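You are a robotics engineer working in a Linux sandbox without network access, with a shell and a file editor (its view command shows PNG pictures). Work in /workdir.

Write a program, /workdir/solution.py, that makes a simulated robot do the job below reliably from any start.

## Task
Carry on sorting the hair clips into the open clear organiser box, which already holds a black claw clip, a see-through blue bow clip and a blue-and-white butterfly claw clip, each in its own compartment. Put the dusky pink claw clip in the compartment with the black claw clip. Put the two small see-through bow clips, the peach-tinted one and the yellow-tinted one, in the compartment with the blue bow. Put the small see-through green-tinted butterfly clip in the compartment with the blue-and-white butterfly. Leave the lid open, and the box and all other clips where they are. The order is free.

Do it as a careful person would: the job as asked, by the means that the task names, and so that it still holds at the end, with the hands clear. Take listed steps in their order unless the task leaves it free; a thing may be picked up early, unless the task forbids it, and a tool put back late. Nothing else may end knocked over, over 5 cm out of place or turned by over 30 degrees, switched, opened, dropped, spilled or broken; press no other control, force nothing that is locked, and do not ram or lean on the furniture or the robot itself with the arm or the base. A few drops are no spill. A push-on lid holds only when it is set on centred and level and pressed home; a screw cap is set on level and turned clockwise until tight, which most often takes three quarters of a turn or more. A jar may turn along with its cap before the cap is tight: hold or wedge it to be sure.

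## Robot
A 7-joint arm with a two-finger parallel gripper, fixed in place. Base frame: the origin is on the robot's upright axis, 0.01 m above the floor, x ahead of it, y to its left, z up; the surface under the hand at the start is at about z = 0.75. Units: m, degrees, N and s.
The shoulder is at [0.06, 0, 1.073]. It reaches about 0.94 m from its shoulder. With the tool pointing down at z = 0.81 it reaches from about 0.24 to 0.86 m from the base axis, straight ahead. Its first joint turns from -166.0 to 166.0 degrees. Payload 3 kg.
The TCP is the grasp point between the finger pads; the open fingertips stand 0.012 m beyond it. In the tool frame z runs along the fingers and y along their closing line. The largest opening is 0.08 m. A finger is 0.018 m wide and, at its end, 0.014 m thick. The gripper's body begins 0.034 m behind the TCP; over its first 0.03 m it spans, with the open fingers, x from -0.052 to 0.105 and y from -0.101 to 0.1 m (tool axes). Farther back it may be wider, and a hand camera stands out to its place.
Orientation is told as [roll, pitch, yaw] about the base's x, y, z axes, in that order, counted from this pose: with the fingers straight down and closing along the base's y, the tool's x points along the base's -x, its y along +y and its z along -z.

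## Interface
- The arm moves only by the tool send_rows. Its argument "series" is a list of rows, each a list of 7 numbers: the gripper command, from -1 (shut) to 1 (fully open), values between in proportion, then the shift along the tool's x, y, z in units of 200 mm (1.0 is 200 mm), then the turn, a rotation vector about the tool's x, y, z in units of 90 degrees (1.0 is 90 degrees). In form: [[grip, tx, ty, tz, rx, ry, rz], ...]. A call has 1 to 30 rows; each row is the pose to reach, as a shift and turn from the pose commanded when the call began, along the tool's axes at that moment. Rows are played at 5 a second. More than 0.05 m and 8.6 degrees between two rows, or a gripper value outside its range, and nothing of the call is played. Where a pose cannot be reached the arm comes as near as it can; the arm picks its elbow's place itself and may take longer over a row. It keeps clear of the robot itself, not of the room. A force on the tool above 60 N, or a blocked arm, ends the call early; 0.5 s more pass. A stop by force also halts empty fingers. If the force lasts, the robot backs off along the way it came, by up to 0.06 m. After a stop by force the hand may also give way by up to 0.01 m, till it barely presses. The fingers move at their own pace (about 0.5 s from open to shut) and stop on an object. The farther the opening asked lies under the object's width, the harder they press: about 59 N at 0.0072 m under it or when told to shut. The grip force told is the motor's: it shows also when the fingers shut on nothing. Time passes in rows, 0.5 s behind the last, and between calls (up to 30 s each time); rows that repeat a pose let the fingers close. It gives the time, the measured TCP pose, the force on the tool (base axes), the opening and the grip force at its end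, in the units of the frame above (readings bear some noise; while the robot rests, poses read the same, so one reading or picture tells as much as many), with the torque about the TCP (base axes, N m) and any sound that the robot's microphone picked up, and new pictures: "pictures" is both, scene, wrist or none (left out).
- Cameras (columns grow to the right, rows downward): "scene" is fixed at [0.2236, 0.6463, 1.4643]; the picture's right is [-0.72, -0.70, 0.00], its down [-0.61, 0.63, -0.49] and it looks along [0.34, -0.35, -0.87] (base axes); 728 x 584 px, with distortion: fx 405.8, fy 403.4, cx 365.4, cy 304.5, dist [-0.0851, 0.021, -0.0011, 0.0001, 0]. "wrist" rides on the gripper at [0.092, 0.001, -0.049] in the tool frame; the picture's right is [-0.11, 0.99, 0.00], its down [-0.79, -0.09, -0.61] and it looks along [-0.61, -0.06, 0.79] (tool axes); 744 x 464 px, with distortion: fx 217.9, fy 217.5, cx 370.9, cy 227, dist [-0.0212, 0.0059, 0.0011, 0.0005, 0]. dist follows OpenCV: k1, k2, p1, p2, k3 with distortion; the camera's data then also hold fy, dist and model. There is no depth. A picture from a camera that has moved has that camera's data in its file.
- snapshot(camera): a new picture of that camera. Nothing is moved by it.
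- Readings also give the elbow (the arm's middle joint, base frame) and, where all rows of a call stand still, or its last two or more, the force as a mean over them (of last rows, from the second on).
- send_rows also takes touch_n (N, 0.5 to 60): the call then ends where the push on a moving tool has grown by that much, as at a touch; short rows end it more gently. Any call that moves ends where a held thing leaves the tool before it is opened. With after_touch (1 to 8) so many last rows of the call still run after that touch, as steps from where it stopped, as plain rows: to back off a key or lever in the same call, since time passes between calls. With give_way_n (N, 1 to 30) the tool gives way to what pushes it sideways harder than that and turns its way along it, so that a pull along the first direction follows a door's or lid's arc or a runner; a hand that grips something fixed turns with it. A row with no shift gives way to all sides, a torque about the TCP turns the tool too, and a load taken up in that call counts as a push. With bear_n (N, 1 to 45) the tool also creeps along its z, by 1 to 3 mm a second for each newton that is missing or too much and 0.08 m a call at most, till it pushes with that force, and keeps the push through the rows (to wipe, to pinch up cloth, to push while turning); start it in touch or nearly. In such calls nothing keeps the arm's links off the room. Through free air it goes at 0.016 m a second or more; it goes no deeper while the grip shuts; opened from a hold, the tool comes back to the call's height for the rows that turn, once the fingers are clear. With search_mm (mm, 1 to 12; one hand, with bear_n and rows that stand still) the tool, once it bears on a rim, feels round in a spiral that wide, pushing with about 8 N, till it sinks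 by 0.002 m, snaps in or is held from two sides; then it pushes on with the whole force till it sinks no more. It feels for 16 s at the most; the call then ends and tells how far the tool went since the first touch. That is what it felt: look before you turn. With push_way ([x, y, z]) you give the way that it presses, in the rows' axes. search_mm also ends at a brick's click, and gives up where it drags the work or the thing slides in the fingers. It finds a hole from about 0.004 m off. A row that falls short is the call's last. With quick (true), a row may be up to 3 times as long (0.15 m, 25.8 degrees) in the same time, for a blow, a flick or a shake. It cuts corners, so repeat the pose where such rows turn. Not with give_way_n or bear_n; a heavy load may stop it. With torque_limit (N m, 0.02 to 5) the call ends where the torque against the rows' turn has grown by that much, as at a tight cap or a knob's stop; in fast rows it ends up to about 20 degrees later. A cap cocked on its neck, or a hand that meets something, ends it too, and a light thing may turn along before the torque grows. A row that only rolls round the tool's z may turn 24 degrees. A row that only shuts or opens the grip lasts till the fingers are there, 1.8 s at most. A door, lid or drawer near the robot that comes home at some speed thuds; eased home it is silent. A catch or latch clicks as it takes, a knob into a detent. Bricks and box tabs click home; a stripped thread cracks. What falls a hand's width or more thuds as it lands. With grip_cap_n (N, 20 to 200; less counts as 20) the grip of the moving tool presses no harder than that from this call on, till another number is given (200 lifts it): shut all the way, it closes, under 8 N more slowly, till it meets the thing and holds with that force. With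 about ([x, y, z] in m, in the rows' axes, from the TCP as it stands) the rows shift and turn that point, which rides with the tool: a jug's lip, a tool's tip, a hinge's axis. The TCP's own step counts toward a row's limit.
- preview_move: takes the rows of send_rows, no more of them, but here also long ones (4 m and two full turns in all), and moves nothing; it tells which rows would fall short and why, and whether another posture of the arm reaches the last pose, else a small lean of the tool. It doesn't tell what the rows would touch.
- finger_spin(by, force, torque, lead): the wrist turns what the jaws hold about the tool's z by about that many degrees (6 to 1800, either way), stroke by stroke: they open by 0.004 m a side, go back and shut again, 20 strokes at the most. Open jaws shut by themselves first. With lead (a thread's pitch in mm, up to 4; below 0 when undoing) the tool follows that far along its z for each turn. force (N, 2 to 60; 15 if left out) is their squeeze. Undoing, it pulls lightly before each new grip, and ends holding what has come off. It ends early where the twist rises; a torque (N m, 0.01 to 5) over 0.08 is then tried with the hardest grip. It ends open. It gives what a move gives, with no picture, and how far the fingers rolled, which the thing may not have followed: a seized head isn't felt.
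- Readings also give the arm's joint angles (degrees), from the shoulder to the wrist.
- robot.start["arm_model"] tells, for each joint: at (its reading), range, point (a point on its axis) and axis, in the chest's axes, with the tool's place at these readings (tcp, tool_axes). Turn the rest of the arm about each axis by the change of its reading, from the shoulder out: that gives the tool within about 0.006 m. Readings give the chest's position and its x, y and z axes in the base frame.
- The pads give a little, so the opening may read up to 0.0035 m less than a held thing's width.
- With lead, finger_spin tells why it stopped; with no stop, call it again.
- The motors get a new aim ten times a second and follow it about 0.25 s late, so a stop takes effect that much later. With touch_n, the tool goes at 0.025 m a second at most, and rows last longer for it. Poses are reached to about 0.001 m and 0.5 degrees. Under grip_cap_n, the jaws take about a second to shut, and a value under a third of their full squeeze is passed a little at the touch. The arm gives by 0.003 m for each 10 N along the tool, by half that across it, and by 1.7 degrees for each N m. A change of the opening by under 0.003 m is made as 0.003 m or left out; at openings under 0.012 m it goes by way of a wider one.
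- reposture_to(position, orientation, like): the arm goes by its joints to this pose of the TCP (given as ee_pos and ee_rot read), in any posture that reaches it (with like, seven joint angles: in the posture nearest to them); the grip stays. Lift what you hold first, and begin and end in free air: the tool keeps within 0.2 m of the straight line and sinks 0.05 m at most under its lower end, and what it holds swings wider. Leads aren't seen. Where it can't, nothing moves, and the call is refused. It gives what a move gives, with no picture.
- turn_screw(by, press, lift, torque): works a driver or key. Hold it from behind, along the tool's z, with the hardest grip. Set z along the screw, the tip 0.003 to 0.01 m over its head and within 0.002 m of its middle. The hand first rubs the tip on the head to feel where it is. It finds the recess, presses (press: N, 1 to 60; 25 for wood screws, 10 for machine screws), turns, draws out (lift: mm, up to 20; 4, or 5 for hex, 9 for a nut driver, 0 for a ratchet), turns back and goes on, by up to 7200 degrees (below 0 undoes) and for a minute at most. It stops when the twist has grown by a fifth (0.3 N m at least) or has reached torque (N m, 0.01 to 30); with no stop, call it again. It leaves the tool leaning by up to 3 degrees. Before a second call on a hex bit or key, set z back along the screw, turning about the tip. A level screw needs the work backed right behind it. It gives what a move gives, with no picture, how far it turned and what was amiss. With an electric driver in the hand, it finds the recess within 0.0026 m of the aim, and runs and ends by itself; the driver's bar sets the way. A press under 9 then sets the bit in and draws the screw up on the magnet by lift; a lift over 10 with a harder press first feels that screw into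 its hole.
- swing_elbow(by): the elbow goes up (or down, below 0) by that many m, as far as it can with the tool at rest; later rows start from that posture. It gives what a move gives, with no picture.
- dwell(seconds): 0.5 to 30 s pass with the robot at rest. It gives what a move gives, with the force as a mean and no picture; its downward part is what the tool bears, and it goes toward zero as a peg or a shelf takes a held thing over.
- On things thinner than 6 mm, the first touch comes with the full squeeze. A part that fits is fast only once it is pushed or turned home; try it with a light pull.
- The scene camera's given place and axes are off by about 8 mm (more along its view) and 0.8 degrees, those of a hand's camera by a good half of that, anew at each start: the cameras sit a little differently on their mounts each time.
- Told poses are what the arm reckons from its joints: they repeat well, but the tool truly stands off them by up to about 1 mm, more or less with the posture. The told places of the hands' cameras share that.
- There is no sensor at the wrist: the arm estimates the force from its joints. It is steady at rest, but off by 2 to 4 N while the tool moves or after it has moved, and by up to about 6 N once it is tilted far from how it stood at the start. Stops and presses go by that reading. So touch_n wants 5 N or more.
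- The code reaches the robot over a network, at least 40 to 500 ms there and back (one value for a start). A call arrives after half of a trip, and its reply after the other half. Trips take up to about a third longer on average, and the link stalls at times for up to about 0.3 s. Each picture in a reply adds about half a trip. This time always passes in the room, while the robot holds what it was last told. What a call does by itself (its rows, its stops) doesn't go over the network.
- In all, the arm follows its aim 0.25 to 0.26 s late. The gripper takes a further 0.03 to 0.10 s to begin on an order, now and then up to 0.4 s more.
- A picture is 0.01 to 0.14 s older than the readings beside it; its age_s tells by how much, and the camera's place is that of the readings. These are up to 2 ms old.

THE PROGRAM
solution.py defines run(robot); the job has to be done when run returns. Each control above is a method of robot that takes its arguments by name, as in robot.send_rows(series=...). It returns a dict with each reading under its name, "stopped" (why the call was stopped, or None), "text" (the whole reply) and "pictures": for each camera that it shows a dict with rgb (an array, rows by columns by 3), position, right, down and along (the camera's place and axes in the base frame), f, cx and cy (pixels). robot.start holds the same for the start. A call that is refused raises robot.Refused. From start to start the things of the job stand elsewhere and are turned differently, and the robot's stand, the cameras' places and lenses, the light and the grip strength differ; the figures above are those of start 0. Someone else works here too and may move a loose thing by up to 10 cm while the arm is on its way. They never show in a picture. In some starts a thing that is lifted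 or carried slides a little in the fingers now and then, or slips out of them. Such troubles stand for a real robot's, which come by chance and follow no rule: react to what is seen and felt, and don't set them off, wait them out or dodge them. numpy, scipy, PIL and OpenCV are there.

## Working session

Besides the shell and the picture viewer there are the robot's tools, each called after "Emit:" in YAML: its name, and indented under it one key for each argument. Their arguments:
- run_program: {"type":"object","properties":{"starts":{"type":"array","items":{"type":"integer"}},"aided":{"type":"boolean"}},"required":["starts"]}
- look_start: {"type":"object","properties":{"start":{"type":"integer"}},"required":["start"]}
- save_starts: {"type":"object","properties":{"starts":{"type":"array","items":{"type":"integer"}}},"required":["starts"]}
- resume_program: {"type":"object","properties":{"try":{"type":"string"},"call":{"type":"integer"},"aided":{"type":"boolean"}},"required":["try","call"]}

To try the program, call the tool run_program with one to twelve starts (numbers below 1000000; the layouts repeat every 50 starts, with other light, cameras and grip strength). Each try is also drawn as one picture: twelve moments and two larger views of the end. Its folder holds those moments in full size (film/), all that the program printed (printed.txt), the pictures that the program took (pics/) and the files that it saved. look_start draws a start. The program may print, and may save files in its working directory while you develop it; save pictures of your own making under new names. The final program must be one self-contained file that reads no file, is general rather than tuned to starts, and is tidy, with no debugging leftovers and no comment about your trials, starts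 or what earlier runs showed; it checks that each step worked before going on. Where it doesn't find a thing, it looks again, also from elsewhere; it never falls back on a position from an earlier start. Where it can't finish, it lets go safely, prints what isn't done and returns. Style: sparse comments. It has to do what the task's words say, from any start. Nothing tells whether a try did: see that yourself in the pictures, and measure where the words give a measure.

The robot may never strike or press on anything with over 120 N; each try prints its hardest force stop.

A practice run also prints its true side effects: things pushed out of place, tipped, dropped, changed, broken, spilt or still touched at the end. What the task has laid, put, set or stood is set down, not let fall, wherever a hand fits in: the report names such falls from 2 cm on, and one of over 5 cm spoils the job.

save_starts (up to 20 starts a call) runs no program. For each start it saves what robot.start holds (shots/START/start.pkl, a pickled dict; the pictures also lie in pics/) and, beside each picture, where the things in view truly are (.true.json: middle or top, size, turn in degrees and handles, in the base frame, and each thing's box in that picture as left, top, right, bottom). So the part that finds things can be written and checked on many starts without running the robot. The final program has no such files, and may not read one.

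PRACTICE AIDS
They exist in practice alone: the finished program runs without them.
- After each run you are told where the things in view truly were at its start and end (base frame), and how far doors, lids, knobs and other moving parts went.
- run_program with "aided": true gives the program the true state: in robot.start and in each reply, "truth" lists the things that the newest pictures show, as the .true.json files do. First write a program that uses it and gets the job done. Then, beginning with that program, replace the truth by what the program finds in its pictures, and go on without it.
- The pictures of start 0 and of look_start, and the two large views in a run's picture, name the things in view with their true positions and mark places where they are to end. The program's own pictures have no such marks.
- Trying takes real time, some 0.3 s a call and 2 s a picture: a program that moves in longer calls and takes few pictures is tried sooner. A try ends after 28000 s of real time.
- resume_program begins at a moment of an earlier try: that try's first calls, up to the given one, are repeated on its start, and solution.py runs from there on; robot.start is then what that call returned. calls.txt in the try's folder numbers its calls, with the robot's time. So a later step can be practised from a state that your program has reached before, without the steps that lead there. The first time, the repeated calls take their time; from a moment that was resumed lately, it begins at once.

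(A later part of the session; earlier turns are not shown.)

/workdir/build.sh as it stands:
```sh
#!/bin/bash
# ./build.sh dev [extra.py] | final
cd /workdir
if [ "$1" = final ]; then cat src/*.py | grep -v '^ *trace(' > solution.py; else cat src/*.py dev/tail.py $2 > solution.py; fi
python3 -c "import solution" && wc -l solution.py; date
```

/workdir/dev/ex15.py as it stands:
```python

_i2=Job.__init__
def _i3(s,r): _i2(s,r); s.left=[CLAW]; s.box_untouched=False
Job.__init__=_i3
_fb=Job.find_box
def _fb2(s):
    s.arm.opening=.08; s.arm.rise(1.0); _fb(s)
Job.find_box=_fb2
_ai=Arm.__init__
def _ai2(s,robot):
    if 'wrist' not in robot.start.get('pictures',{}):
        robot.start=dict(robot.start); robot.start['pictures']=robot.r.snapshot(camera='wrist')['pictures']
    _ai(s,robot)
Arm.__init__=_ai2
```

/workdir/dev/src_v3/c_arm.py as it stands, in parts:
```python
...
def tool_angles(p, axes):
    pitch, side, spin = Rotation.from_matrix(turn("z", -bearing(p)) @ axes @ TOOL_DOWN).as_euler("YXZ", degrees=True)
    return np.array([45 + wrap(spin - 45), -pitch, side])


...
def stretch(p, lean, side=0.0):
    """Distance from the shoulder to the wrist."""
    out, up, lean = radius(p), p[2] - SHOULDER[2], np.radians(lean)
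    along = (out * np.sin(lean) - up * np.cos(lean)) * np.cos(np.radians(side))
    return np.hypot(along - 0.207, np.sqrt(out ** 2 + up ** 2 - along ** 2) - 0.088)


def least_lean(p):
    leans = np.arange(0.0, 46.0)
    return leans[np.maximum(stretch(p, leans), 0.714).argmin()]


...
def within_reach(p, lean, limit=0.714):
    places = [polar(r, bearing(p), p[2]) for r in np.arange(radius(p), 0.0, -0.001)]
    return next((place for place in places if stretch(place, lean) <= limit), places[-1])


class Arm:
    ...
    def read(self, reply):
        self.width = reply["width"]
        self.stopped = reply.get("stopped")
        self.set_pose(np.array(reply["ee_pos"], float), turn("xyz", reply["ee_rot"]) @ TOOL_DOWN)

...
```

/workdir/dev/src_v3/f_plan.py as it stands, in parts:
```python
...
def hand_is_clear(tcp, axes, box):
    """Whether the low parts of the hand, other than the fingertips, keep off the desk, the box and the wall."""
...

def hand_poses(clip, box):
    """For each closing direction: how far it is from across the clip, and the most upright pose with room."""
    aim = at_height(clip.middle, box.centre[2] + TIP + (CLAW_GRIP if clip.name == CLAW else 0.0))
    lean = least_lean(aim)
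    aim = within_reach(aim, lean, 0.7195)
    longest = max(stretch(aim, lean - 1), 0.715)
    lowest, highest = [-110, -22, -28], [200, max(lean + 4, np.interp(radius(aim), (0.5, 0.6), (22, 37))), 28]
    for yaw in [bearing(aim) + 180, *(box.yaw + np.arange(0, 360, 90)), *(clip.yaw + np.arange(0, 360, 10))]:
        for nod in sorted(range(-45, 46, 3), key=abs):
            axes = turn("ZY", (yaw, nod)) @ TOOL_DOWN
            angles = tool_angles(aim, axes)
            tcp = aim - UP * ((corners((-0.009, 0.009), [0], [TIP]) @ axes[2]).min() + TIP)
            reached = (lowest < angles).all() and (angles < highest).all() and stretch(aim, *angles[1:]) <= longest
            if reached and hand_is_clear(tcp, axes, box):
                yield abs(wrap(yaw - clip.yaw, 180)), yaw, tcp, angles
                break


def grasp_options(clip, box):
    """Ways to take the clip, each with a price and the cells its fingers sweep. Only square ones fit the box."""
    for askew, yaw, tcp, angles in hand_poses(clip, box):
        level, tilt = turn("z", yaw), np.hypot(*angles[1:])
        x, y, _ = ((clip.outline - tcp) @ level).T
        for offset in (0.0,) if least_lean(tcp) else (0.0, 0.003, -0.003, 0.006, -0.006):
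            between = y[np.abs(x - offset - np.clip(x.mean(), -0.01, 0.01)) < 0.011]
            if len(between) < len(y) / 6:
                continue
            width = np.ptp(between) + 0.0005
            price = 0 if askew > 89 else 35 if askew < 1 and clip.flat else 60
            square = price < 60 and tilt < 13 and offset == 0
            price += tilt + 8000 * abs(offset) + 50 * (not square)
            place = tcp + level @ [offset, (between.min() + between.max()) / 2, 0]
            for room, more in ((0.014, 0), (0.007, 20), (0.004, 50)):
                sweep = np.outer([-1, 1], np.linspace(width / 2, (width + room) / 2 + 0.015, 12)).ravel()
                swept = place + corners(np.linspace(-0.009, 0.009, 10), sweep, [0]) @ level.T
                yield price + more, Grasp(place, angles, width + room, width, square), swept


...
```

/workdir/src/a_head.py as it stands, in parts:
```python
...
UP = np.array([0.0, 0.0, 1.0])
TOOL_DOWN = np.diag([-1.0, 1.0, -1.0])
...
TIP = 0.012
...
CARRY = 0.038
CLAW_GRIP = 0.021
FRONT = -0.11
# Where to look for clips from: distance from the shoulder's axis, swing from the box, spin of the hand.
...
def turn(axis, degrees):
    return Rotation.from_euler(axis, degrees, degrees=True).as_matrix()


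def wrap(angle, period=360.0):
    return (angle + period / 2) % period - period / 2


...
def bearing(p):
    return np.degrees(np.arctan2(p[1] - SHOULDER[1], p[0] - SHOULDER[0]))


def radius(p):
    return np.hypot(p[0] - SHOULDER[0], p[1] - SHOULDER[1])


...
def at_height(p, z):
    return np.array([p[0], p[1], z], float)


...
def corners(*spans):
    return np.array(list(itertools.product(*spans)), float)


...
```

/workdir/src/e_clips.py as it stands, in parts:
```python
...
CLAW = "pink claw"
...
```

```bash
cd /workdir && python3 - <<'E'
p='src/f_plan.py'; s=open(p).read()
old=s[s.index('def hand_poses'):s.index('def grasp_options')]
new='''def hand_pose(aim, yaw, box):
    """The most upright pose with that closing direction for which there is reach and room, or None."""
    lean = least_lean(aim)
    aim = within_reach(aim, lean, 0.7195)
    longest = max(stretch(aim, lean - 1), 0.715)
    lowest, highest = [-110, -22, -28], [200, max(lean + 4, np.interp(radius(aim), (0.5, 0.6), (22, 37))), 28]
    for nod in sorted(range(-45, 46, 3), key=abs):
        axes = turn("ZY", (yaw, nod)) @ TOOL_DOWN
        angles = tool_angles(aim, axes)
        tcp = aim - UP * ((corners((-0.009, 0.009), [0], [TIP]) @ axes[2]).min() + TIP)
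        reached = (lowest < angles).all() and (angles < highest).all() and stretch(aim, *angles[1:]) <= longest
        if reached and hand_is_clear(tcp, axes, box):
            return tcp, angles
    return None


def hand_poses(clip, box):
    """A pose for each closing direction. The claw can be held high by its flat ends, else only at its waist."""
    for yaw in [bearing(clip.middle) + 180, *(box.yaw + np.arange(0, 360, 90)), *(clip.yaw + np.arange(0, 360, 10))]:
        askew = abs(wrap(yaw - clip.yaw, 180))
        height = 0.0 if clip.name != CLAW else CLAW_GRIP if askew > 89 else CLAW_WAIST
        pose = hand_pose(at_height(clip.middle, box.centre[2] + TIP + height), yaw, box)
        if pose:
            yield askew, yaw, *pose


'''
s=s.replace(old,new); open(p,'w').write(s)
p='src/a_head.py'; s=open(p).read()
s=s.replace('CLAW_GRIP = 0.021\n','CLAW_GRIP, CLAW_WAIST = 0.021, 0.012\n'); open(p,'w').write(s)
E
./build.sh dev dev/ex15.py; python3 --version
```

```text
1272 solution.py
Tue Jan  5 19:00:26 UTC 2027
Python 3.13.15
```

Emit:
resume_program:
  try: "032_start101"
  call: 336
  aided: true

```text
start 101: the program ran to its end; ended at 720 s after 88 calls; force stops 0; side effects: peach bow hair clip was let fall 3 cm into its place; green butterfly hair clip was let fall 4 cm into its place; picture: runs/034_start101/film.png
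truly, at the start (base frame, m): pink claw hair clip middle [0.665, 0.307, 0.767], turned -18.0 degrees; organiser box first compartment top [0.78, 0.216, 0.764], turned -101.0 degrees; peach bow hair clip middle [0.475, 0.373, 0.768], turned -5.0 degrees; organiser box third compartment top [0.767, 0.142, 0.764], turned -101.0 degrees; green butterfly hair clip middle [0.624, 0.462, 0.768], turned -116.0 degrees; organiser box fifth compartment top [0.753, 0.068, 0.764], turned -101.0 degrees; yellow bow hair clip middle [0.505, 0.237, 0.768], turned -149.0 degrees; silver bow hair clip middle [0.471, 0.054, 0.768], turned -20.0 degrees; cream spotted bow hair clip middle [0.524, 0.079, 0.77], turned -5.0 degrees; pink bear hair clip middle [0.552, 0.11, 0.769], turned -92.0 degrees; white plush rabbit middle [0.565, -0.086, 0.778]; long pale pink hair clip middle [0.572, 0.089, 0.767], turned -2.0 degrees; lilac flower hair clip middle [0.601, 0.086, 0.774], turned 9.0 degrees; blue star hair clip middle [0.588, 0.114, 0.768], turned -103.0 degrees; pink flat hair clip jaw middle [0.626, 0.012, 0.773], turned to -0.0 degrees (shut 0.0, open 26.0); pink flat hair clip middle [0.619, 0.011, 0.768], turned -176.0 degrees
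truly, at the end (base frame, m): pink claw hair clip middle [0.767, 0.215, 0.782], turned 173.0 degrees; organiser box first compartment top [0.773, 0.212, 0.764], turned -101.0 degrees; peach bow hair clip middle [0.755, 0.137, 0.771], turned 56.0 degrees; organiser box third compartment top [0.759, 0.139, 0.764], turned -101.0 degrees; green butterfly hair clip middle [0.73, 0.069, 0.772], turned 32.0 degrees; organiser box fifth compartment top [0.744, 0.065, 0.764], turned -101.0 degrees; yellow bow hair clip middle [0.756, 0.139, 0.781], turned 170.0 degrees; black claw hair clip jaw middle [0.801, 0.206, 0.779], turned to -0.0 degrees (shut 0.0, open 52.0); pink claw hair clip jaw middle [0.766, 0.211, 0.769], turned to -0.0 degrees (shut 0.0, open 52.0); black claw hair clip middle [0.799, 0.206, 0.77], turned -101.0 degrees; blue bow hair clip middle [0.777, 0.137, 0.777], turned -108.0 degrees; yellow bow hair clip jaw middle [0.757, 0.14, 0.775], turned to -0.0 degrees (shut 0.0, open 24.0); clear organiser box middle [0.752, 0.121, 0.789], turned -101.0 degrees; yellow box handle middle [0.833, 0.105, 0.792], turned to 0.4 degrees (shut 0.0, open 90.0); organiser box lid middle [0.857, 0.1, 0.793], turned to 194.0 degrees (shut 0.0, open 194.0); blue butterfly claw hair clip jaw middle [0.759, 0.062, 0.788], turned to -0.0 degrees (shut 0.0, open 52.0)
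truly, parts that move: pink flat hair clip jaw turns from 0 (shut) to 26 (open) degrees: -0 at the start, -0 to -0 on the way, -0 at the end; pink claw hair clip jaw turns from 0 (shut) to 52 (open) degrees: -0 at the start, -0 to -0 on the way, -0 at the end; black claw hair clip jaw turns from 0 (shut) to 52 (open) degrees: -0 at the start, -0 to -0 on the way, -0 at the end; yellow bow hair clip jaw turns from 0 (shut) to 24 (open) degrees: -0 at the start, -0 to -0 on the way, -0 at the end; peach bow hair clip jaw turns from 0 (shut) to 24 (open) degrees: -0 at the start, -0 to -0 on the way, -0 at the end; blue bow hair clip jaw turns from 0 (shut) to 24 (open) degrees: -0 at the start, -0 to -0 on the way, -0 at the end; black flat hair clip jaw turns from 0 (shut) to 26 (open) degrees: -0 at the start, -0 to -0 on the way, -0 at the end; frosted flat hair clip jaw turns from 0 (shut) to 26 (open) degrees: -0 at the start, -0 to -0 on the way, -0 at the end
```

```bash
cd /workdir && grep -E "claw|grasp|SETBACK|down|shut" runs/034_start101/state.txt | grep -v homes | cut -c1-200
```

```text
 624 p14 claw 76 0.04119 0.02794 17 -0.5356
 628 p16 claw 114 0.0357 0.03362 17 -0.5222
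 628 p16 grasp ((112 (146 -0 0) 0.05343 False 0.002341))
 642 p18 down pink claw [0.0006 -0.0000 -0.0005]
 645 p18 shut pink claw 0.0392 0.03943 | inhand [-0. -2.  6.] y-43 t105
 654 p19 set down [-0.1017 0.0444 0.0018] 0.0392 None
 666 p21 claw 116 0.04423 0.03367 17 -0.5521
 671 p23 claw 116 0.03572 0.03392 17 -0.541
 671 p23 grasp ((1 (-3 -0 0) 0.05022 True 0))
 678 p23 down pink claw [0.0002 -0.0002 -0.0002]
 681 p23 shut pink claw 0.0353 0.03622 | inhand [-1.  1. 15.] y12 t105
 694 p25 lowered pink claw [-0.0002 -0.0075 0.0589] 0.0353 stopped in row 11: the force on the tool changed by as much as was asked; the commanded po | inhand [-1. -0. 15.] y12 t110 | clear 0 -3 28 y0
 702 p26 lowered pink claw [0.0030 -0.0069 0.0340] 0.0353 None | inhand [-0.  1. 15.] y12 t117 | clear 5 -3 28 y1 t0 | blue  -16 19 16 y-6 t27 | pink  -91 -8 31 y-78 t117
 717 p28 placed pink claw | clear 0 -3 28 y0 t0 | blue  -20 19 16 y-7 t27 | pink  -95 -6 21 y-86 t105
```

```bash
cd /workdir && ./build.sh dev
```

```text
1258 solution.py
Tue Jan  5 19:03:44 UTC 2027
```

Emit:
run_program:
  starts: [212,213,214,215,216,217,218,219,220,221,222,223]
  aided: true

```text
start 212: the program ran to its end; ended at 275 s after 154 calls; force stops 0; side effects: green butterfly hair clip was let fall 3 cm into its place; picture: runs/035_start212/film.png
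truly, at the start (base frame, m): pink claw hair clip middle [0.672, 0.34, 0.757], turned -16.0 degrees; organiser box first compartment top [0.772, 0.239, 0.754], turned -93.0 degrees; peach bow hair clip middle [0.581, 0.357, 0.757], turned -38.0 degrees; organiser box third compartment top [0.768, 0.164, 0.754], turned -93.0 degrees; green butterfly hair clip middle [0.585, 0.43, 0.757], turned 25.0 degrees; organiser box fifth compartment top [0.765, 0.089, 0.754], turned -93.0 degrees; yellow bow hair clip middle [0.706, 0.451, 0.757], turned 120.0 degrees; cream spotted bow hair clip middle [0.535, 0.127, 0.76], turned -2.0 degrees; pink bear hair clip middle [0.563, 0.153, 0.759], turned -91.0 degrees; black flat hair clip jaw middle [0.611, 0.181, 0.761], turned to -0.0 degrees (shut 0.0, open 26.0); silver bow hair clip middle [0.551, 0.1, 0.758], turned -20.0 degrees; blue star hair clip middle [0.598, 0.158, 0.758], turned -102.0 degrees; long pale pink hair clip middle [0.582, 0.133, 0.757], turned -1.0 degrees; black flat hair clip middle [0.615, 0.174, 0.758], turned -41.0 degrees; pink claw hair clip jaw middle [0.672, 0.343, 0.771], turned to -0.0 degrees (shut 0.0, open 52.0); lilac flower hair clip middle [0.611, 0.131, 0.764], turned 10.0 degrees
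truly, at the end (base frame, m): pink claw hair clip middle [0.763, 0.237, 0.76], turned -8.0 degrees; organiser box first compartment top [0.771, 0.239, 0.754], turned -93.0 degrees; peach bow hair clip middle [0.759, 0.168, 0.76], turned -14.0 degrees; organiser box third compartment top [0.767, 0.164, 0.754], turned -93.0 degrees; green butterfly hair clip middle [0.743, 0.092, 0.76], turned 69.0 degrees; organiser box fifth compartment top [0.764, 0.089, 0.754], turned -93.0 degrees; yellow bow hair clip middle [0.758, 0.151, 0.767], turned 179.0 degrees; pink claw hair clip jaw middle [0.763, 0.24, 0.774], turned to -0.0 degrees (shut 0.0, open 52.0); black claw hair clip jaw middle [0.799, 0.238, 0.768], turned to -0.0 degrees (shut 0.0, open 52.0); black claw hair clip middle [0.797, 0.238, 0.759], turned -92.0 degrees; blue bow hair clip middle [0.787, 0.165, 0.767], turned -106.0 degrees; yellow bow hair clip jaw middle [0.758, 0.157, 0.766], turned to -0.0 degrees (shut 0.0, open 24.0); clear organiser box middle [0.763, 0.146, 0.778], turned -93.0 degrees; yellow box handle middle [0.846, 0.142, 0.782], turned to 0.3 degrees (shut 0.0, open 90.0); organiser box lid middle [0.871, 0.14, 0.782], turned to 194.0 degrees (shut 0.0, open 194.0); frosted flat hair clip jaw middle [0.66, 0.175, 0.756], turned to -0.0 degrees (shut 0.0, open 26.0)
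truly, parts that move: black flat hair clip jaw turns from 0 (shut) to 26 (open) degrees: -0 at the start, -0 to -0 on the way, -0 at the end; pink claw hair clip jaw turns from 0 (shut) to 52 (open) degrees: -0 at the start, -0 to -0 on the way, -0 at the end; frosted flat hair clip jaw turns from 0 (shut) to 26 (open) degrees: -0 at the start, -0 to -0 on the way, -0 at the end; blue star hair clip jaw turns from 0 (shut) to 24 (open) degrees: -0 at the start, -0 to -0 on the way, -0 at the end; blue butterfly claw hair clip jaw turns from 0 (shut) to 52 (open) degrees: -0 at the start, -0 to -0 on the way, -0 at the end; pink bear hair clip jaw turns from 0 (shut) to 24 (open) degrees: -0 at the start, -0 to -0 on the way, -0 at the end; yellow box handle turns from 0 (shut) to 90 (open) degrees: 0.3 at the start, 0.3 to 0.3 on the way, 0.3 at the end; organiser box lid turns from 0 (shut) to 194 (open) degrees: 194 at the start, 194 to 194 on the way, 194 at the end

start 213: the program ran to its end; ended at 652 s after 470 calls; force stops 0; side effects: pink claw hair clip was let fall 3 cm into its place; green butterfly hair clip was let fall 3 cm into its place; picture: runs/035_start213/film.png
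truly, at the start (base frame, m): pink claw hair clip middle [0.614, 0.496, 0.774], turned -18.0 degrees; organiser box first compartment top [0.73, 0.409, 0.771], turned -77.0 degrees; peach bow hair clip middle [0.525, 0.404, 0.774], turned 2.0 degrees; organiser box third compartment top [0.747, 0.336, 0.771], turned -77.0 degrees; green butterfly hair clip middle [0.618, 0.627, 0.774], turned 116.0 degrees; organiser box fifth compartment top [0.764, 0.263, 0.771], turned -77.0 degrees; yellow bow hair clip middle [0.62, 0.711, 0.774], turned -125.0 degrees
truly, at the end (base frame, m): pink claw hair clip middle [0.721, 0.407, 0.789], turned 103.0 degrees; organiser box first compartment top [0.73, 0.409, 0.771], turned -77.0 degrees; peach bow hair clip middle [0.725, 0.335, 0.777], turned 40.0 degrees; organiser box third compartment top [0.747, 0.336, 0.771], turned -77.0 degrees; green butterfly hair clip middle [0.746, 0.261, 0.777], turned -147.0 degrees; organiser box fifth compartment top [0.764, 0.263, 0.771], turned -77.0 degrees; yellow bow hair clip middle [0.746, 0.333, 0.775], turned -106.0 degrees; lilac flower hair clip middle [0.596, 0.256, 0.781], turned 19.0 degrees; frosted flat hair clip jaw middle [0.663, 0.238, 0.773], turned to -0.0 degrees (shut 0.0, open 26.0); frosted flat hair clip middle [0.658, 0.232, 0.769], turned -135.0 degrees; blue star hair clip middle [0.577, 0.28, 0.775], turned -92.0 degrees; black flat hair clip jaw middle [0.587, 0.304, 0.778], turned to -0.0 degrees (shut 0.0, open 26.0); black flat hair clip middle [0.593, 0.298, 0.775], turned -32.0 degrees; long pale pink hair clip middle [0.567, 0.254, 0.774], turned 8.0 degrees; long pale pink hair clip jaw middle [0.566, 0.254, 0.769], turned to -0.0 degrees (shut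 0.0, open 24.0); pink bear hair clip middle [0.545, 0.271, 0.776], turned -82.0 degrees
truly, parts that move: pink plush hair clip jaw turns from 0 (shut) to 24 (open) degrees: -0 at the start, -0 to -0 on the way, -0 at the end; pink flat hair clip jaw turns from 0 (shut) to 26 (open) degrees: -0 at the start, -0 to -0 on the way, -0 at the end; frosted flat hair clip jaw turns from 0 (shut) to 26 (open) degrees: -0 at the start, -0 to -0 on the way, -0 at the end; blue flat hair clip jaw turns from 0 (shut) to 26 (open) degrees: -0 at the start, -0 to -0 on the way, -0 at the end; blue butterfly claw hair clip jaw turns from 0 (shut) to 52 (open) degrees: -0 at the start, -0 to -0 on the way, -0 at the end; yellow box handle turns from 0 (shut) to 90 (open) degrees: 0.3 at the start, 0.3 to 0.4 on the way, 0.4 at the end; organiser box lid turns from 0 (shut) to 194 (open) degrees: 194 at the start, 194 to 194 on the way, 194 at the end; black claw hair clip jaw turns from 0 (shut) to 52 (open) degrees: -0 at the start, -0 to -0 on the way, -0 at the end
Trying again: the clip has slipped out
Not done: the pink claw clip was not seen to end in its compartment.

start 214: the program ran to its end; ended at 322 s after 186 calls; force stops 0; side effects: green butterfly hair clip was let fall 3 cm into its place; yellow bow hair clip was let fall 4 cm into its place; picture: runs/035_start214/film.png
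truly, at the start (base frame, m): pink claw hair clip middle [0.644, 0.373, 0.759], turned -34.0 degrees; organiser box first compartment top [0.769, 0.288, 0.756], turned -96.0 degrees; peach bow hair clip middle [0.591, 0.363, 0.759], turned -90.0 degrees; organiser box third compartment top [0.762, 0.213, 0.756], turned -96.0 degrees; green butterfly hair clip middle [0.611, 0.541, 0.759], turned 53.0 degrees; organiser box fifth compartment top [0.755, 0.139, 0.756], turned -96.0 degrees; yellow bow hair clip middle [0.693, 0.591, 0.759], turned 46.0 degrees; cream spotted bow hair clip middle [0.527, 0.142, 0.762], turned -1.0 degrees; silver bow hair clip middle [0.53, 0.101, 0.76], turned -83.0 degrees; pink bear hair clip middle [0.553, 0.174, 0.761], turned -89.0 degrees; long pale pink hair clip middle [0.574, 0.154, 0.759], turned 1.0 degrees; blue star hair clip middle [0.59, 0.18, 0.76], turned -99.0 degrees; lilac flower hair clip middle [0.603, 0.153, 0.766], turned 12.0 degrees; black flat hair clip jaw middle [0.601, 0.203, 0.764], turned to -0.0 degrees (shut 0.0, open 26.0); black flat hair clip middle [0.605, 0.196, 0.761], turned -39.0 degrees; pink flat hair clip jaw middle [0.615, 0.071, 0.765], turned to -0.0 degrees (shut 0.0, open 26.0)
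truly, at the end (base frame, m): pink claw hair clip middle [0.747, 0.289, 0.762], turned -6.0 degrees; organiser box first compartment top [0.757, 0.29, 0.756], turned -93.0 degrees; peach bow hair clip middle [0.744, 0.218, 0.762], turned -167.0 degrees; organiser box third compartment top [0.753, 0.215, 0.756], turned -93.0 degrees; green butterfly hair clip middle [0.72, 0.146, 0.761], turned 161.0 degrees; organiser box fifth compartment top [0.748, 0.141, 0.756], turned -93.0 degrees; yellow bow hair clip middle [0.713, 0.218, 0.771], turned 74.0 degrees; pink claw hair clip jaw middle [0.746, 0.292, 0.776], turned to -0.0 degrees (shut 0.0, open 52.0); black claw hair clip jaw middle [0.786, 0.288, 0.77], turned to -0.0 degrees (shut 0.0, open 52.0); black claw hair clip middle [0.784, 0.288, 0.761], turned -95.0 degrees; blue bow hair clip middle [0.772, 0.216, 0.769], turned -101.0 degrees; yellow bow hair clip jaw middle [0.708, 0.22, 0.771], turned to -0.0 degrees (shut 0.0, open 24.0); clear organiser box middle [0.749, 0.197, 0.78], turned -93.0 degrees; yellow box handle middle [0.831, 0.192, 0.784], turned to 0.4 degrees (shut 0.0, open 90.0); organiser box lid middle [0.856, 0.19, 0.784], turned to 194.0 degrees (shut 0.0, open 194.0); blue butterfly claw hair clip jaw middle [0.763, 0.139, 0.779], turned to -0.0 degrees (shut 0.0, open 52.0)
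truly, parts that move: black flat hair clip jaw turns from 0 (shut) to 26 (open) degrees: -0 at the start, -0 to -0 on the way, -0 at the end; pink flat hair clip jaw turns from 0 (shut) to 26 (open) degrees: -0 at the start, -0 to -0 on the way, -0 at the end; frosted flat hair clip jaw turns from 0 (shut) to 26 (open) degrees: -0 at the start, -0 to -0 on the way, -0 at the end; blue butterfly claw hair clip jaw turns from 0 (shut) to 52 (open) degrees: -0 at the start, -0 to -0 on the way, -0 at the end; yellow box handle turns from 0 (shut) to 90 (open) degrees: 0.3 at the start, 0.3 to 0.4 on the way, 0.4 at the end; organiser box lid turns from 0 (shut) to 194 (open) degrees: 194 at the start, 194 to 194 on the way, 194 at the end; black claw hair clip jaw turns from 0 (shut) to 52 (open) degrees: -0 at the start, -0 to -0 on the way, -0 at the end; organiser box latch turns from 0 (shut) to 100 (open) degrees: 70 at the start, 70 to 70 on the way, 70 at the end

start 215: the program ran to its end; ended at 459 s after 210 calls; force stops 0; side effects: none; picture: runs/035_start215/film.png
truly, at the start (base frame, m): pink claw hair clip middle [0.454, -0.602, 0.775], turned -114.0 degrees; organiser box first compartment top [0.317, -0.707, 0.772], turned -173.0 degrees; peach bow hair clip middle [0.579, -0.553, 0.775], turned -44.0 degrees; organiser box third compartment top [0.243, -0.715, 0.772], turned -173.0 degrees; green butterfly hair clip middle [0.374, -0.441, 0.775], turned 102.0 degrees; organiser box fifth compartment top [0.168, -0.724, 0.772], turned -173.0 degrees; yellow bow hair clip middle [0.077, -0.45, 0.775], turned -133.0 degrees; silver bow hair clip middle [0.136, -0.51, 0.776], turned -164.0 degrees; cream spotted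 bow hair clip middle [0.18, -0.494, 0.778], turned -85.0 degrees; pink bear hair clip middle [0.214, -0.517, 0.777], turned -173.0 degrees; pink flat hair clip jaw middle [0.132, -0.569, 0.78], turned to -0.0 degrees (shut 0.0, open 26.0); long pale pink hair clip middle [0.196, -0.539, 0.775], turned -83.0 degrees; pink flat hair clip middle [0.129, -0.563, 0.775], turned 111.0 degrees; white plush rabbit middle [0.023, -0.561, 0.785]; lilac flower hair clip middle [0.198, -0.568, 0.782], turned -72.0 degrees; blue flat hair clip jaw middle [0.124, -0.573, 0.774], turned to -0.0 degrees (shut 0.0, open 26.0)
truly, at the end (base frame, m): pink claw hair clip middle [0.32, -0.697, 0.79], turned 123.0 degrees; organiser box first compartment top [0.317, -0.708, 0.772], turned -174.0 degrees; peach bow hair clip middle [0.239, -0.708, 0.778], turned -99.0 degrees; organiser box third compartment top [0.243, -0.717, 0.772], turned -174.0 degrees; green butterfly hair clip middle [0.162, -0.696, 0.778], turned 131.0 degrees; organiser box fifth compartment top [0.168, -0.725, 0.772], turned -174.0 degrees; yellow bow hair clip middle [0.253, -0.697, 0.785], turned -81.0 degrees; pink claw hair clip jaw middle [0.308, -0.704, 0.79], turned to -0.0 degrees (shut 0.0, open 52.0); black claw hair clip jaw middle [0.32, -0.734, 0.786], turned to -0.0 degrees (shut 0.0, open 52.0); yellow bow hair clip jaw middle [0.247, -0.698, 0.786], turned to -0.0 degrees (shut 0.0, open 24.0); black claw hair clip middle [0.32, -0.732, 0.777], turned -173.0 degrees; blue bow hair clip middle [0.246, -0.734, 0.785], turned -178.0 degrees; clear organiser box middle [0.224, -0.715, 0.796], turned -174.0 degrees; yellow box handle middle [0.233, -0.798, 0.8], turned to 0.4 degrees (shut 0.0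, open 90.0); organiser box lid middle [0.236, -0.822, 0.8], turned to 194.0 degrees (shut 0.0, open 194.0); frosted flat hair clip jaw middle [0.252, -0.597, 0.774], turned to -0.0 degrees (shut 0.0, open 26.0)
truly, parts that move: pink flat hair clip jaw turns from 0 (shut) to 26 (open) degrees: -0 at the start, -0 to -0 on the way, -0 at the end; blue flat hair clip jaw turns from 0 (shut) to 26 (open) degrees: -0 at the start, -0 to -0 on the way, -0 at the end; pink claw hair clip jaw turns from 0 (shut) to 52 (open) degrees: -0 at the start, -0 to -0 on the way, -0 at the end; clear shell hair clip jaw turns from 0 (shut) to 24 (open) degrees: -0 at the start, -0 to -0 on the way, -0 at the end; black flat hair clip jaw turns from 0 (shut) to 26 (open) degrees: -0 at the start, -0 to -0 on the way, -0 at the end; frosted flat hair clip jaw turns from 0 (shut) to 26 (open) degrees: -0 at the start, -0 to -0 on the way, -0 at the end; black claw hair clip jaw turns from 0 (shut) to 52 (open) degrees: -0 at the start, -0 to -0 on the way, -0 at the end; blue star hair clip jaw turns from 0 (shut) to 24 (open) degrees: -0 at the start, -0 to -0 on the way, -0 at the end
Trying again: the clip has slipped out

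start 216: the program ran to its end; ended at 379 s after 211 calls; force stops 0; side effects: green butterfly hair clip was let fall 3 cm into its place; picture: runs/035_start216/film.png
truly, at the start (base frame, m): pink claw hair clip middle [0.608, 0.434, 0.761], turned -16.0 degrees; organiser box first compartment top [0.724, 0.324, 0.758], turned -97.0 degrees; peach bow hair clip middle [0.622, 0.33, 0.761], turned 21.0 degrees; organiser box third compartment top [0.715, 0.25, 0.758], turned -97.0 degrees; green butterfly hair clip middle [0.472, 0.39, 0.761], turned -23.0 degrees; organiser box fifth compartment top [0.706, 0.175, 0.758], turned -97.0 degrees; yellow bow hair clip middle [0.433, 0.222, 0.761], turned -145.0 degrees
truly, at the end (base frame, m): pink claw hair clip middle [0.714, 0.323, 0.764], turned -13.0 degrees; organiser box first compartment top [0.724, 0.324, 0.758], turned -97.0 degrees; peach bow hair clip middle [0.709, 0.252, 0.764], turned -157.0 degrees; organiser box third compartment top [0.715, 0.249, 0.758], turned -97.0 degrees; green butterfly hair clip middle [0.695, 0.172, 0.773], turned 25.0 degrees; organiser box fifth compartment top [0.706, 0.175, 0.758], turned -97.0 degrees; yellow bow hair clip middle [0.704, 0.25, 0.775], turned -166.0 degrees; pink claw hair clip jaw middle [0.714, 0.326, 0.777], turned to -0.0 degrees (shut 0.0, open 52.0); black claw hair clip jaw middle [0.75, 0.321, 0.772], turned to -0.0 degrees (shut 0.0, open 52.0); black claw hair clip middle [0.748, 0.321, 0.763], turned -99.0 degrees; blue bow hair clip middle [0.733, 0.249, 0.771], turned -102.0 degrees; clear organiser box middle [0.71, 0.231, 0.782], turned -97.0 degrees; yellow box handle middle [0.792, 0.221, 0.786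], turned to 0.4 degrees (shut 0.0, open 90.0); organiser box lid middle [0.816, 0.218, 0.786], turned to 194.0 degrees (shut 0.0, open 194.0); blue butterfly claw hair clip jaw middle [0.721, 0.173, 0.781], turned to -0.0 degrees (shut 0.0, open 52.0); green butterfly hair clip jaw middle [0.699, 0.169, 0.773], turned to -0.0 degrees (shut 0.0, open 24.0)
truly, parts that move: blue butterfly claw hair clip jaw turns from 0 (shut) to 52 (open) degrees: -0 at the start, -0 to -0 on the way, -0 at the end; pink plush hair clip jaw turns from 0 (shut) to 24 (open) degrees: -0 at the start, -0 to -0 on the way, -0 at the end; frosted flat hair clip jaw turns from 0 (shut) to 26 (open) degrees: -0 at the start, -0 to -0 on the way, -0 at the end; black flat hair clip jaw turns from 0 (shut) to 26 (open) degrees: -0 at the start, -0 to -0 on the way, -0 at the end; yellow box handle turns from 0 (shut) to 90 (open) degrees: 0.3 at the start, 0.3 to 0.4 on the way, 0.4 at the end; organiser box lid turns from 0 (shut) to 194 (open) degrees: 194 at the start, 194 to 194 on the way, 194 at the end; black claw hair clip jaw turns from 0 (shut) to 52 (open) degrees: -0 at the start, -0 to -0 on the way, -0 at the end; long pale pink hair clip jaw turns from 0 (shut) to 24 (open) degrees: -0 at the start, -0 to -0 on the way, -0 at the end
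Trying again: the fingers shut on nothing

start 217: the program ran to its end; ended at 290 s after 165 calls; force stops 0; side effects: none; picture: runs/035_start217/film.png
truly, at the start (base frame, m): pink claw hair clip middle [0.621, 0.499, 0.766], turned -14.0 degrees; organiser box first compartment top [0.71, 0.383, 0.763], turned -79.0 degrees; peach bow hair clip middle [0.483, 0.415, 0.766], turned 136.0 degrees; organiser box third compartment top [0.723, 0.309, 0.763], turned -79.0 degrees; green butterfly hair clip middle [0.514, 0.61, 0.766], turned 104.0 degrees; organiser box fifth compartment top [0.737, 0.236, 0.763], turned -79.0 degrees; yellow bow hair clip middle [0.672, 0.664, 0.766], turned 40.0 degrees
truly, at the end (base frame, m): pink claw hair clip middle [0.702, 0.38, 0.769], turned 12.0 degrees; organiser box first compartment top [0.709, 0.383, 0.763], turned -79.0 degrees; peach bow hair clip middle [0.719, 0.306, 0.769], turned -126.0 degrees; organiser box third compartment top [0.723, 0.309, 0.763], turned -79.0 degrees; green butterfly hair clip middle [0.718, 0.231, 0.769], turned -15.0 degrees; organiser box fifth compartment top [0.737, 0.236, 0.763], turned -79.0 degrees; yellow bow hair clip middle [0.701, 0.311, 0.77], turned 13.0 degrees; pink claw hair clip jaw middle [0.701, 0.383, 0.782], turned to -0.0 degrees (shut 0.0, open 52.0); black claw hair clip jaw middle [0.737, 0.388, 0.777], turned to -0.0 degrees (shut 0.0, open 52.0); black claw hair clip middle [0.735, 0.388, 0.768], turned -81.0 degrees; blue bow hair clip middle [0.744, 0.315, 0.775], turned -88.0 degrees; clear organiser box middle [0.723, 0.29, 0.787], turned -79.0 degrees; blue bow hair clip jaw middle [0.746, 0.318, 0.77], turned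 to -0.0 degrees (shut 0.0, open 24.0); yellow bow hair clip jaw middle [0.702, 0.309, 0.765], turned to -0.0 degrees (shut 0.0, open 24.0); yellow box handle middle [0.805, 0.306, 0.791], turned to 0.3 degrees (shut 0.0, open 90.0); organiser box lid middle [0.829, 0.31, 0.791], turned to 194.0 degrees (shut 0.0, open 194.0)
truly, parts that move: pink plush hair clip jaw turns from 0 (shut) to 24 (open) degrees: -0 at the start, -0 to -0 on the way, -0 at the end; pink flat hair clip jaw turns from 0 (shut) to 26 (open) degrees: -0 at the start, -0 to -0 on the way, -0 at the end; blue butterfly claw hair clip jaw turns from 0 (shut) to 52 (open) degrees: -0 at the start, -0 to -0 on the way, -0 at the end; blue flat hair clip jaw turns from 0 (shut) to 26 (open) degrees: -0 at the start, -0 to -0 on the way, -0 at the end; yellow box handle turns from 0 (shut) to 90 (open) degrees: 0.3 at the start, 0.3 to 0.3 on the way, 0.3 at the end; organiser box lid turns from 0 (shut) to 194 (open) degrees: 194 at the start, 194 to 194 on the way, 194 at the end; black claw hair clip jaw turns from 0 (shut) to 52 (open) degrees: -0 at the start, -0 to -0 on the way, -0 at the end; frosted flat hair clip jaw turns from 0 (shut) to 26 (open) degrees: -0 at the start, -0 to -0 on the way, -0 at the end

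start 218: the program ran to its end; ended at 362 s after 178 calls; force stops 0; side effects: none; picture: runs/035_start218/film.png
truly, at the start (base frame, m): pink claw hair clip middle [0.545, 0.578, 0.774], turned 10.0 degrees; organiser box first compartment top [0.662, 0.516, 0.77], turned -38.0 degrees; peach bow hair clip middle [0.556, 0.323, 0.774], turned 154.0 degrees; organiser box third compartment top [0.721, 0.47, 0.77], turned -38.0 degrees; green butterfly hair clip middle [0.457, 0.744, 0.774], turned 124.0 degrees; organiser box fifth compartment top [0.78, 0.424, 0.77], turned -38.0 degrees; yellow bow hair clip middle [0.338, 0.559, 0.774], turned 64.0 degrees; cream spotted bow hair clip middle [0.612, 0.294, 0.776], turned 43.0 degrees; cream spotted bow hair clip jaw middle [0.608, 0.293, 0.77], turned to -0.0 degrees (shut 0.0, open 24.0); pink bear hair clip middle [0.61, 0.335, 0.775], turned -45.0 degrees; silver bow hair clip middle [0.666, 0.266, 0.774], turned -48.0 degrees; long pale pink hair clip middle [0.638, 0.335, 0.774], turned 45.0 degrees
truly, at the end (base frame, m): pink claw hair clip middle [0.655, 0.505, 0.777], turned 50.0 degrees; organiser box first compartment top [0.659, 0.512, 0.77], turned -40.0 degrees; peach bow hair clip middle [0.707, 0.46, 0.777], turned -130.0 degrees; organiser box third compartment top [0.717, 0.464, 0.77], turned -40.0 degrees; green butterfly hair clip middle [0.761, 0.396, 0.777], turned -118.0 degrees; organiser box fifth compartment top [0.774, 0.416, 0.77], turned -40.0 degrees; yellow bow hair clip middle [0.725, 0.456, 0.783], turned 36.0 degrees; pink claw hair clip jaw middle [0.653, 0.507, 0.79], turned to -0.0 degrees (shut 0.0, open 52.0); black claw hair clip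 jaw middle [0.677, 0.534, 0.785], turned to -0.0 degrees (shut 0.0, open 52.0); black claw hair clip middle [0.676, 0.532, 0.776], turned -42.0 degrees; blue bow hair clip middle [0.73, 0.482, 0.783], turned -49.0 degrees; yellow bow hair clip jaw middle [0.722, 0.46, 0.783], turned to -0.0 degrees (shut 0.0, open 24.0); clear organiser box middle [0.729, 0.45, 0.795], turned -40.0 degrees; blue bow hair clip jaw middle [0.729, 0.485, 0.778], turned to -0.0 degrees (shut 0.0, open 24.0); yellow box handle middle [0.782, 0.513, 0.799], turned to 0.4 degrees (shut 0.0, open 90.0); frosted flat hair clip jaw middle [0.6, 0.42, 0.773], turned to -0.0 degrees (shut 0.0, open 26.0)
truly, parts that move: cream spotted bow hair clip jaw turns from 0 (shut) to 24 (open) degrees: -0 at the start, -0 to -0 on the way, -0 at the end; pink flat hair clip jaw turns from 0 (shut) to 26 (open) degrees: -0 at the start, -0 to -0 on the way, -0 at the end; blue flat hair clip jaw turns from 0 (shut) to 26 (open) degrees: -0 at the start, -0 to -0 on the way, -0 at the end; pink plush hair clip jaw turns from 0 (shut) to 24 (open) degrees: -0 at the start, -0 to -0 on the way, -0 at the end; silver bow hair clip jaw turns from 0 (shut) to 24 (open) degrees: -0 at the start, -0 to -0 on the way, -0 at the end; frosted flat hair clip jaw turns from 0 (shut) to 26 (open) degrees: -0 at the start, -0 to -0 on the way, -0 at the end; pink claw hair clip jaw turns from 0 (shut) to 52 (open) degrees: -0 at the start, -0 to -0 on the way, -0 at the end; black flat hair clip jaw turns from 0 (shut) to 26 (open) degrees: -0 at the start, -0 to -0 on the way, -0 at the end
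Trying again: the fingers shut on nothing

start 219: the program ran to its end; ended at 333 s after 209 calls; force stops 0; side effects: green butterfly hair clip was let fall 3 cm into its place; picture: runs/035_start219/film.png
truly, at the start (base frame, m): pink claw hair clip middle [0.62, 0.37, 0.774], turned -29.0 degrees; organiser box first compartment top [0.737, 0.261, 0.77], turned -100.0 degrees; peach bow hair clip middle [0.52, 0.35, 0.774], turned 179.0 degrees; organiser box third compartment top [0.724, 0.187, 0.77], turned -100.0 degrees; green butterfly hair clip middle [0.645, 0.537, 0.774], turned -68.0 degrees; organiser box fifth compartment top [0.71, 0.113, 0.77], turned -100.0 degrees; yellow bow hair clip middle [0.543, 0.259, 0.774], turned 157.0 degrees; white plush rabbit middle [0.557, -0.041, 0.784]; silver bow hair clip middle [0.534, 0.077, 0.774], turned -65.0 degrees; pink plush hair clip jaw middle [0.648, -0.025, 0.801], turned to -0.0 degrees (shut 0.0, open 24.0); cream spotted bow hair clip middle [0.505, 0.121, 0.776], turned 0.0 degrees; pink plush hair clip middle [0.652, -0.025, 0.797], turned 3.0 degrees; pink flat hair clip jaw middle [0.602, 0.097, 0.779], turned to -0.0 degrees (shut 0.0, open 26.0); pink flat hair clip middle [0.596, 0.092, 0.774], turned -140.0 degrees; long pale pink hair clip middle [0.552, 0.133, 0.774], turned 1.0 degrees; pink plush middle [0.655, -0.014, 0.781]
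truly, at the end (base frame, m): pink claw hair clip middle [0.727, 0.255, 0.786], turned -13.0 degrees; organiser box first compartment top [0.736, 0.261, 0.77], turned -100.0 degrees; peach bow hair clip middle [0.707, 0.196, 0.78], turned 156.0 degrees; organiser box third compartment top [0.723, 0.187, 0.77], turned -100.0 degrees; green butterfly hair clip middle [0.692, 0.117, 0.777], turned -25.0 degrees; yellow bow hair clip middle [0.717, 0.187, 0.777], turned -141.0 degrees; pink claw hair clip jaw middle [0.73, 0.269, 0.787], turned to -0.0 degrees (shut 0.0, open 52.0); black claw hair clip jaw middle [0.761, 0.257, 0.785], turned to -0.0 degrees (shut 0.0, open 52.0); black claw hair clip middle [0.759, 0.257, 0.776], turned -104.0 degrees; blue bow hair clip middle [0.742, 0.185, 0.783], turned -111.0 degrees; clear organiser box middle [0.717, 0.169, 0.795], turned -100.0 degrees; blue bow hair clip jaw middle [0.744, 0.187, 0.778], turned to -0.0 degrees (shut 0.0, open 24.0); yellow bow hair clip jaw middle [0.719, 0.184, 0.772], turned to -0.0 degrees (shut 0.0, open 24.0); yellow box handle middle [0.798, 0.154, 0.798], turned to 0.4 degrees (shut 0.0, open 90.0); organiser box lid middle [0.823, 0.15, 0.799], turned to 194.0 degrees (shut 0.0, open 194.0); blue butterfly claw hair clip jaw middle [0.725, 0.11, 0.794], turned to -0.0 degrees (shut 0.0, open 52.0)
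truly, parts that move: pink plush hair clip jaw turns from 0 (shut) to 24 (open) degrees: -0 at the start, -0 to -0 on the way, -0 at the end; pink flat hair clip jaw turns from 0 (shut) to 26 (open) degrees: -0 at the start, -0 to -0 on the way, -0 at the end; blue butterfly claw hair clip jaw turns from 0 (shut) to 52 (open) degrees: -0 at the start, -0 to -0 on the way, -0 at the end; frosted flat hair clip jaw turns from 0 (shut) to 26 (open) degrees: -0 at the start, -0 to -0 on the way, -0 at the end; black flat hair clip jaw turns from 0 (shut) to 26 (open) degrees: -0 at the start, -0 to -0 on the way, -0 at the end; yellow box handle turns from 0 (shut) to 90 (open) degrees: 0.3 at the start, 0.3 to 0.4 on the way, 0.4 at the end; organiser box lid turns from 0 (shut) to 194 (open) degrees: 194 at the start, 194 to 194 on the way, 194 at the end; black claw hair clip jaw turns from 0 (shut) to 52 (open) degrees: -0 at the start, -0 to -0 on the way, -0 at the end
Trying again: the clip has slipped out
Trying again: the clip does not sit right in the fingers
Trying again: the clip has slipped out
Trying again: the clip does not sit right in the fingers

start 220: the program ran to its end; ended at 307 s after 187 calls; force stops 0; side effects: green butterfly hair clip was let fall 3 cm into its place; picture: runs/035_start220/film.png
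truly, at the start (base frame, m): pink claw hair clip middle [0.686, 0.383, 0.771], turned -25.0 degrees; organiser box first compartment top [0.772, 0.306, 0.768], turned -92.0 degrees; peach bow hair clip middle [0.683, 0.335, 0.771], turned 159.0 degrees; organiser box third compartment top [0.769, 0.231, 0.768], turned -92.0 degrees; green butterfly hair clip middle [0.578, 0.521, 0.771], turned 42.0 degrees; organiser box fifth compartment top [0.766, 0.156, 0.768], turned -92.0 degrees; yellow bow hair clip middle [0.595, 0.371, 0.771], turned 159.0 degrees; white plush rabbit middle [0.604, -0.002, 0.782]; pink flat hair clip jaw middle [0.619, 0.082, 0.777], turned to -0.0 degrees (shut 0.0, open 26.0); pink flat hair clip middle [0.613, 0.081, 0.771], turned -169.0 degrees; silver bow hair clip middle [0.553, 0.142, 0.772], turned -60.0 degrees; blue flat hair clip jaw middle [0.621, 0.074, 0.77], turned to -0.0 degrees (shut 0.0, open 26.0); blue flat hair clip middle [0.615, 0.07, 0.766], turned -146.0 degrees; pink plush hair clip jaw middle [0.695, 0.009, 0.799], turned to -0.0 degrees (shut 0.0, open 24.0); cream spotted bow hair clip middle [0.56, 0.168, 0.776], turned -6.0 degrees; pink plush hair clip middle [0.699, 0.009, 0.795], turned 0.0 degrees
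truly, at the end (base frame, m): pink claw hair clip middle [0.762, 0.304, 0.774], turned -8.0 degrees; organiser box first compartment top [0.772, 0.306, 0.768], turned -92.0 degrees; peach bow hair clip middle [0.759, 0.232, 0.774], turned -132.0 degrees; organiser box third compartment top [0.769, 0.231, 0.768], turned -92.0 degrees; green butterfly hair clip middle [0.741, 0.155, 0.774], turned 97.0 degrees; organiser box fifth compartment top [0.766, 0.156, 0.768], turned -92.0 degrees; yellow bow hair clip middle [0.765, 0.226, 0.783], turned 148.0 degrees; pink claw hair clip jaw middle [0.762, 0.306, 0.788], turned to -0.0 degrees (shut 0.0, open 52.0); black claw hair clip jaw middle [0.799, 0.304, 0.782], turned to -0.0 degrees (shut 0.0, open 52.0); black claw hair clip middle [0.797, 0.304, 0.773], turned -92.0 degrees; blue bow hair clip middle [0.787, 0.231, 0.781], turned -97.0 degrees; yellow bow hair clip jaw middle [0.765, 0.229, 0.778], turned to -0.0 degrees (shut 0.0, open 24.0); clear organiser box middle [0.765, 0.212, 0.792], turned -92.0 degrees; yellow box handle middle [0.848, 0.209, 0.796], turned to 0.4 degrees (shut 0.0, open 90.0); organiser box lid middle [0.872, 0.208, 0.796], turned to 194.0 degrees (shut 0.0, open 194.0); blue butterfly claw hair clip jaw middle [0.781, 0.154, 0.791], turned to -0.0 degrees (shut 0.0, open 52.0)
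truly, parts that move: pink flat hair clip jaw turns from 0 (shut) to 26 (open) degrees: -0 at the start, -0 to -0 on the way, -0 at the end; blue flat hair clip jaw turns from 0 (shut) to 26 (open) degrees: -0 at the start, -0 to -0 on the way, -0 at the end; pink plush hair clip jaw turns from 0 (shut) to 24 (open) degrees: -0 at the start, -0 to -0 on the way, -0 at the end; black flat hair clip jaw turns from 0 (shut) to 26 (open) degrees: -0 at the start, -0 to -0 on the way, -0 at the end; frosted flat hair clip jaw turns from 0 (shut) to 26 (open) degrees: -0 at the start, -0 to -0 on the way, -0 at the end; blue star hair clip jaw turns from 0 (shut) to 24 (open) degrees: -0 at the start, -0 to -0 on the way, -0 at the end; blue butterfly claw hair clip jaw turns from 0 (shut) to 52 (open) degrees: -0 at the start, -0 to -0 on the way, -0 at the end; yellow box handle turns from 0 (shut) to 90 (open) degrees: 0.3 at the start, 0.3 to 0.4 on the way, 0.4 at the end
Trying again: the fingers shut on nothing

start 221: the program ran to its end; ended at 261 s after 153 calls; force stops 0; side effects: green butterfly hair clip was let fall 3 cm into its place; picture: runs/035_start221/film.png
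truly, at the start (base frame, m): pink claw hair clip middle [0.71, -0.293, 0.764], turned -68.0 degrees; organiser box first compartment top [0.705, -0.424, 0.761], turned -129.0 degrees; peach bow hair clip middle [0.676, -0.248, 0.764], turned -125.0 degrees; organiser box third compartment top [0.658, -0.482, 0.761], turned -129.0 degrees; green butterfly hair clip middle [0.402, -0.328, 0.764], turned 108.0 degrees; organiser box fifth compartment top [0.611, -0.54, 0.761], turned -129.0 degrees; yellow bow hair clip middle [0.646, -0.309, 0.764], turned -74.0 degrees; cream spotted bow hair clip middle [0.458, -0.348, 0.767], turned -53.0 degrees; silver bow hair clip middle [0.42, -0.387, 0.765], turned -85.0 degrees; pink bear hair clip middle [0.499, -0.349, 0.766], turned -140.0 degrees; long pale pink hair clip middle [0.496, -0.377, 0.764], turned -50.0 degrees; lilac flower hair clip middle [0.514, -0.4, 0.771], turned -39.0 degrees; blue star hair clip middle [0.527, -0.373, 0.765], turned -150.0 degrees; black flat hair clip jaw middle [0.546, -0.37, 0.773], turned to -0.0 degrees (shut 0.0, open 26.0); black flat hair clip middle [0.545, -0.377, 0.767], turned -91.0 degrees; pink flat hair clip jaw middle [0.493, -0.442, 0.77], turned to -0.0 degrees (shut 0.0, open 26.0)
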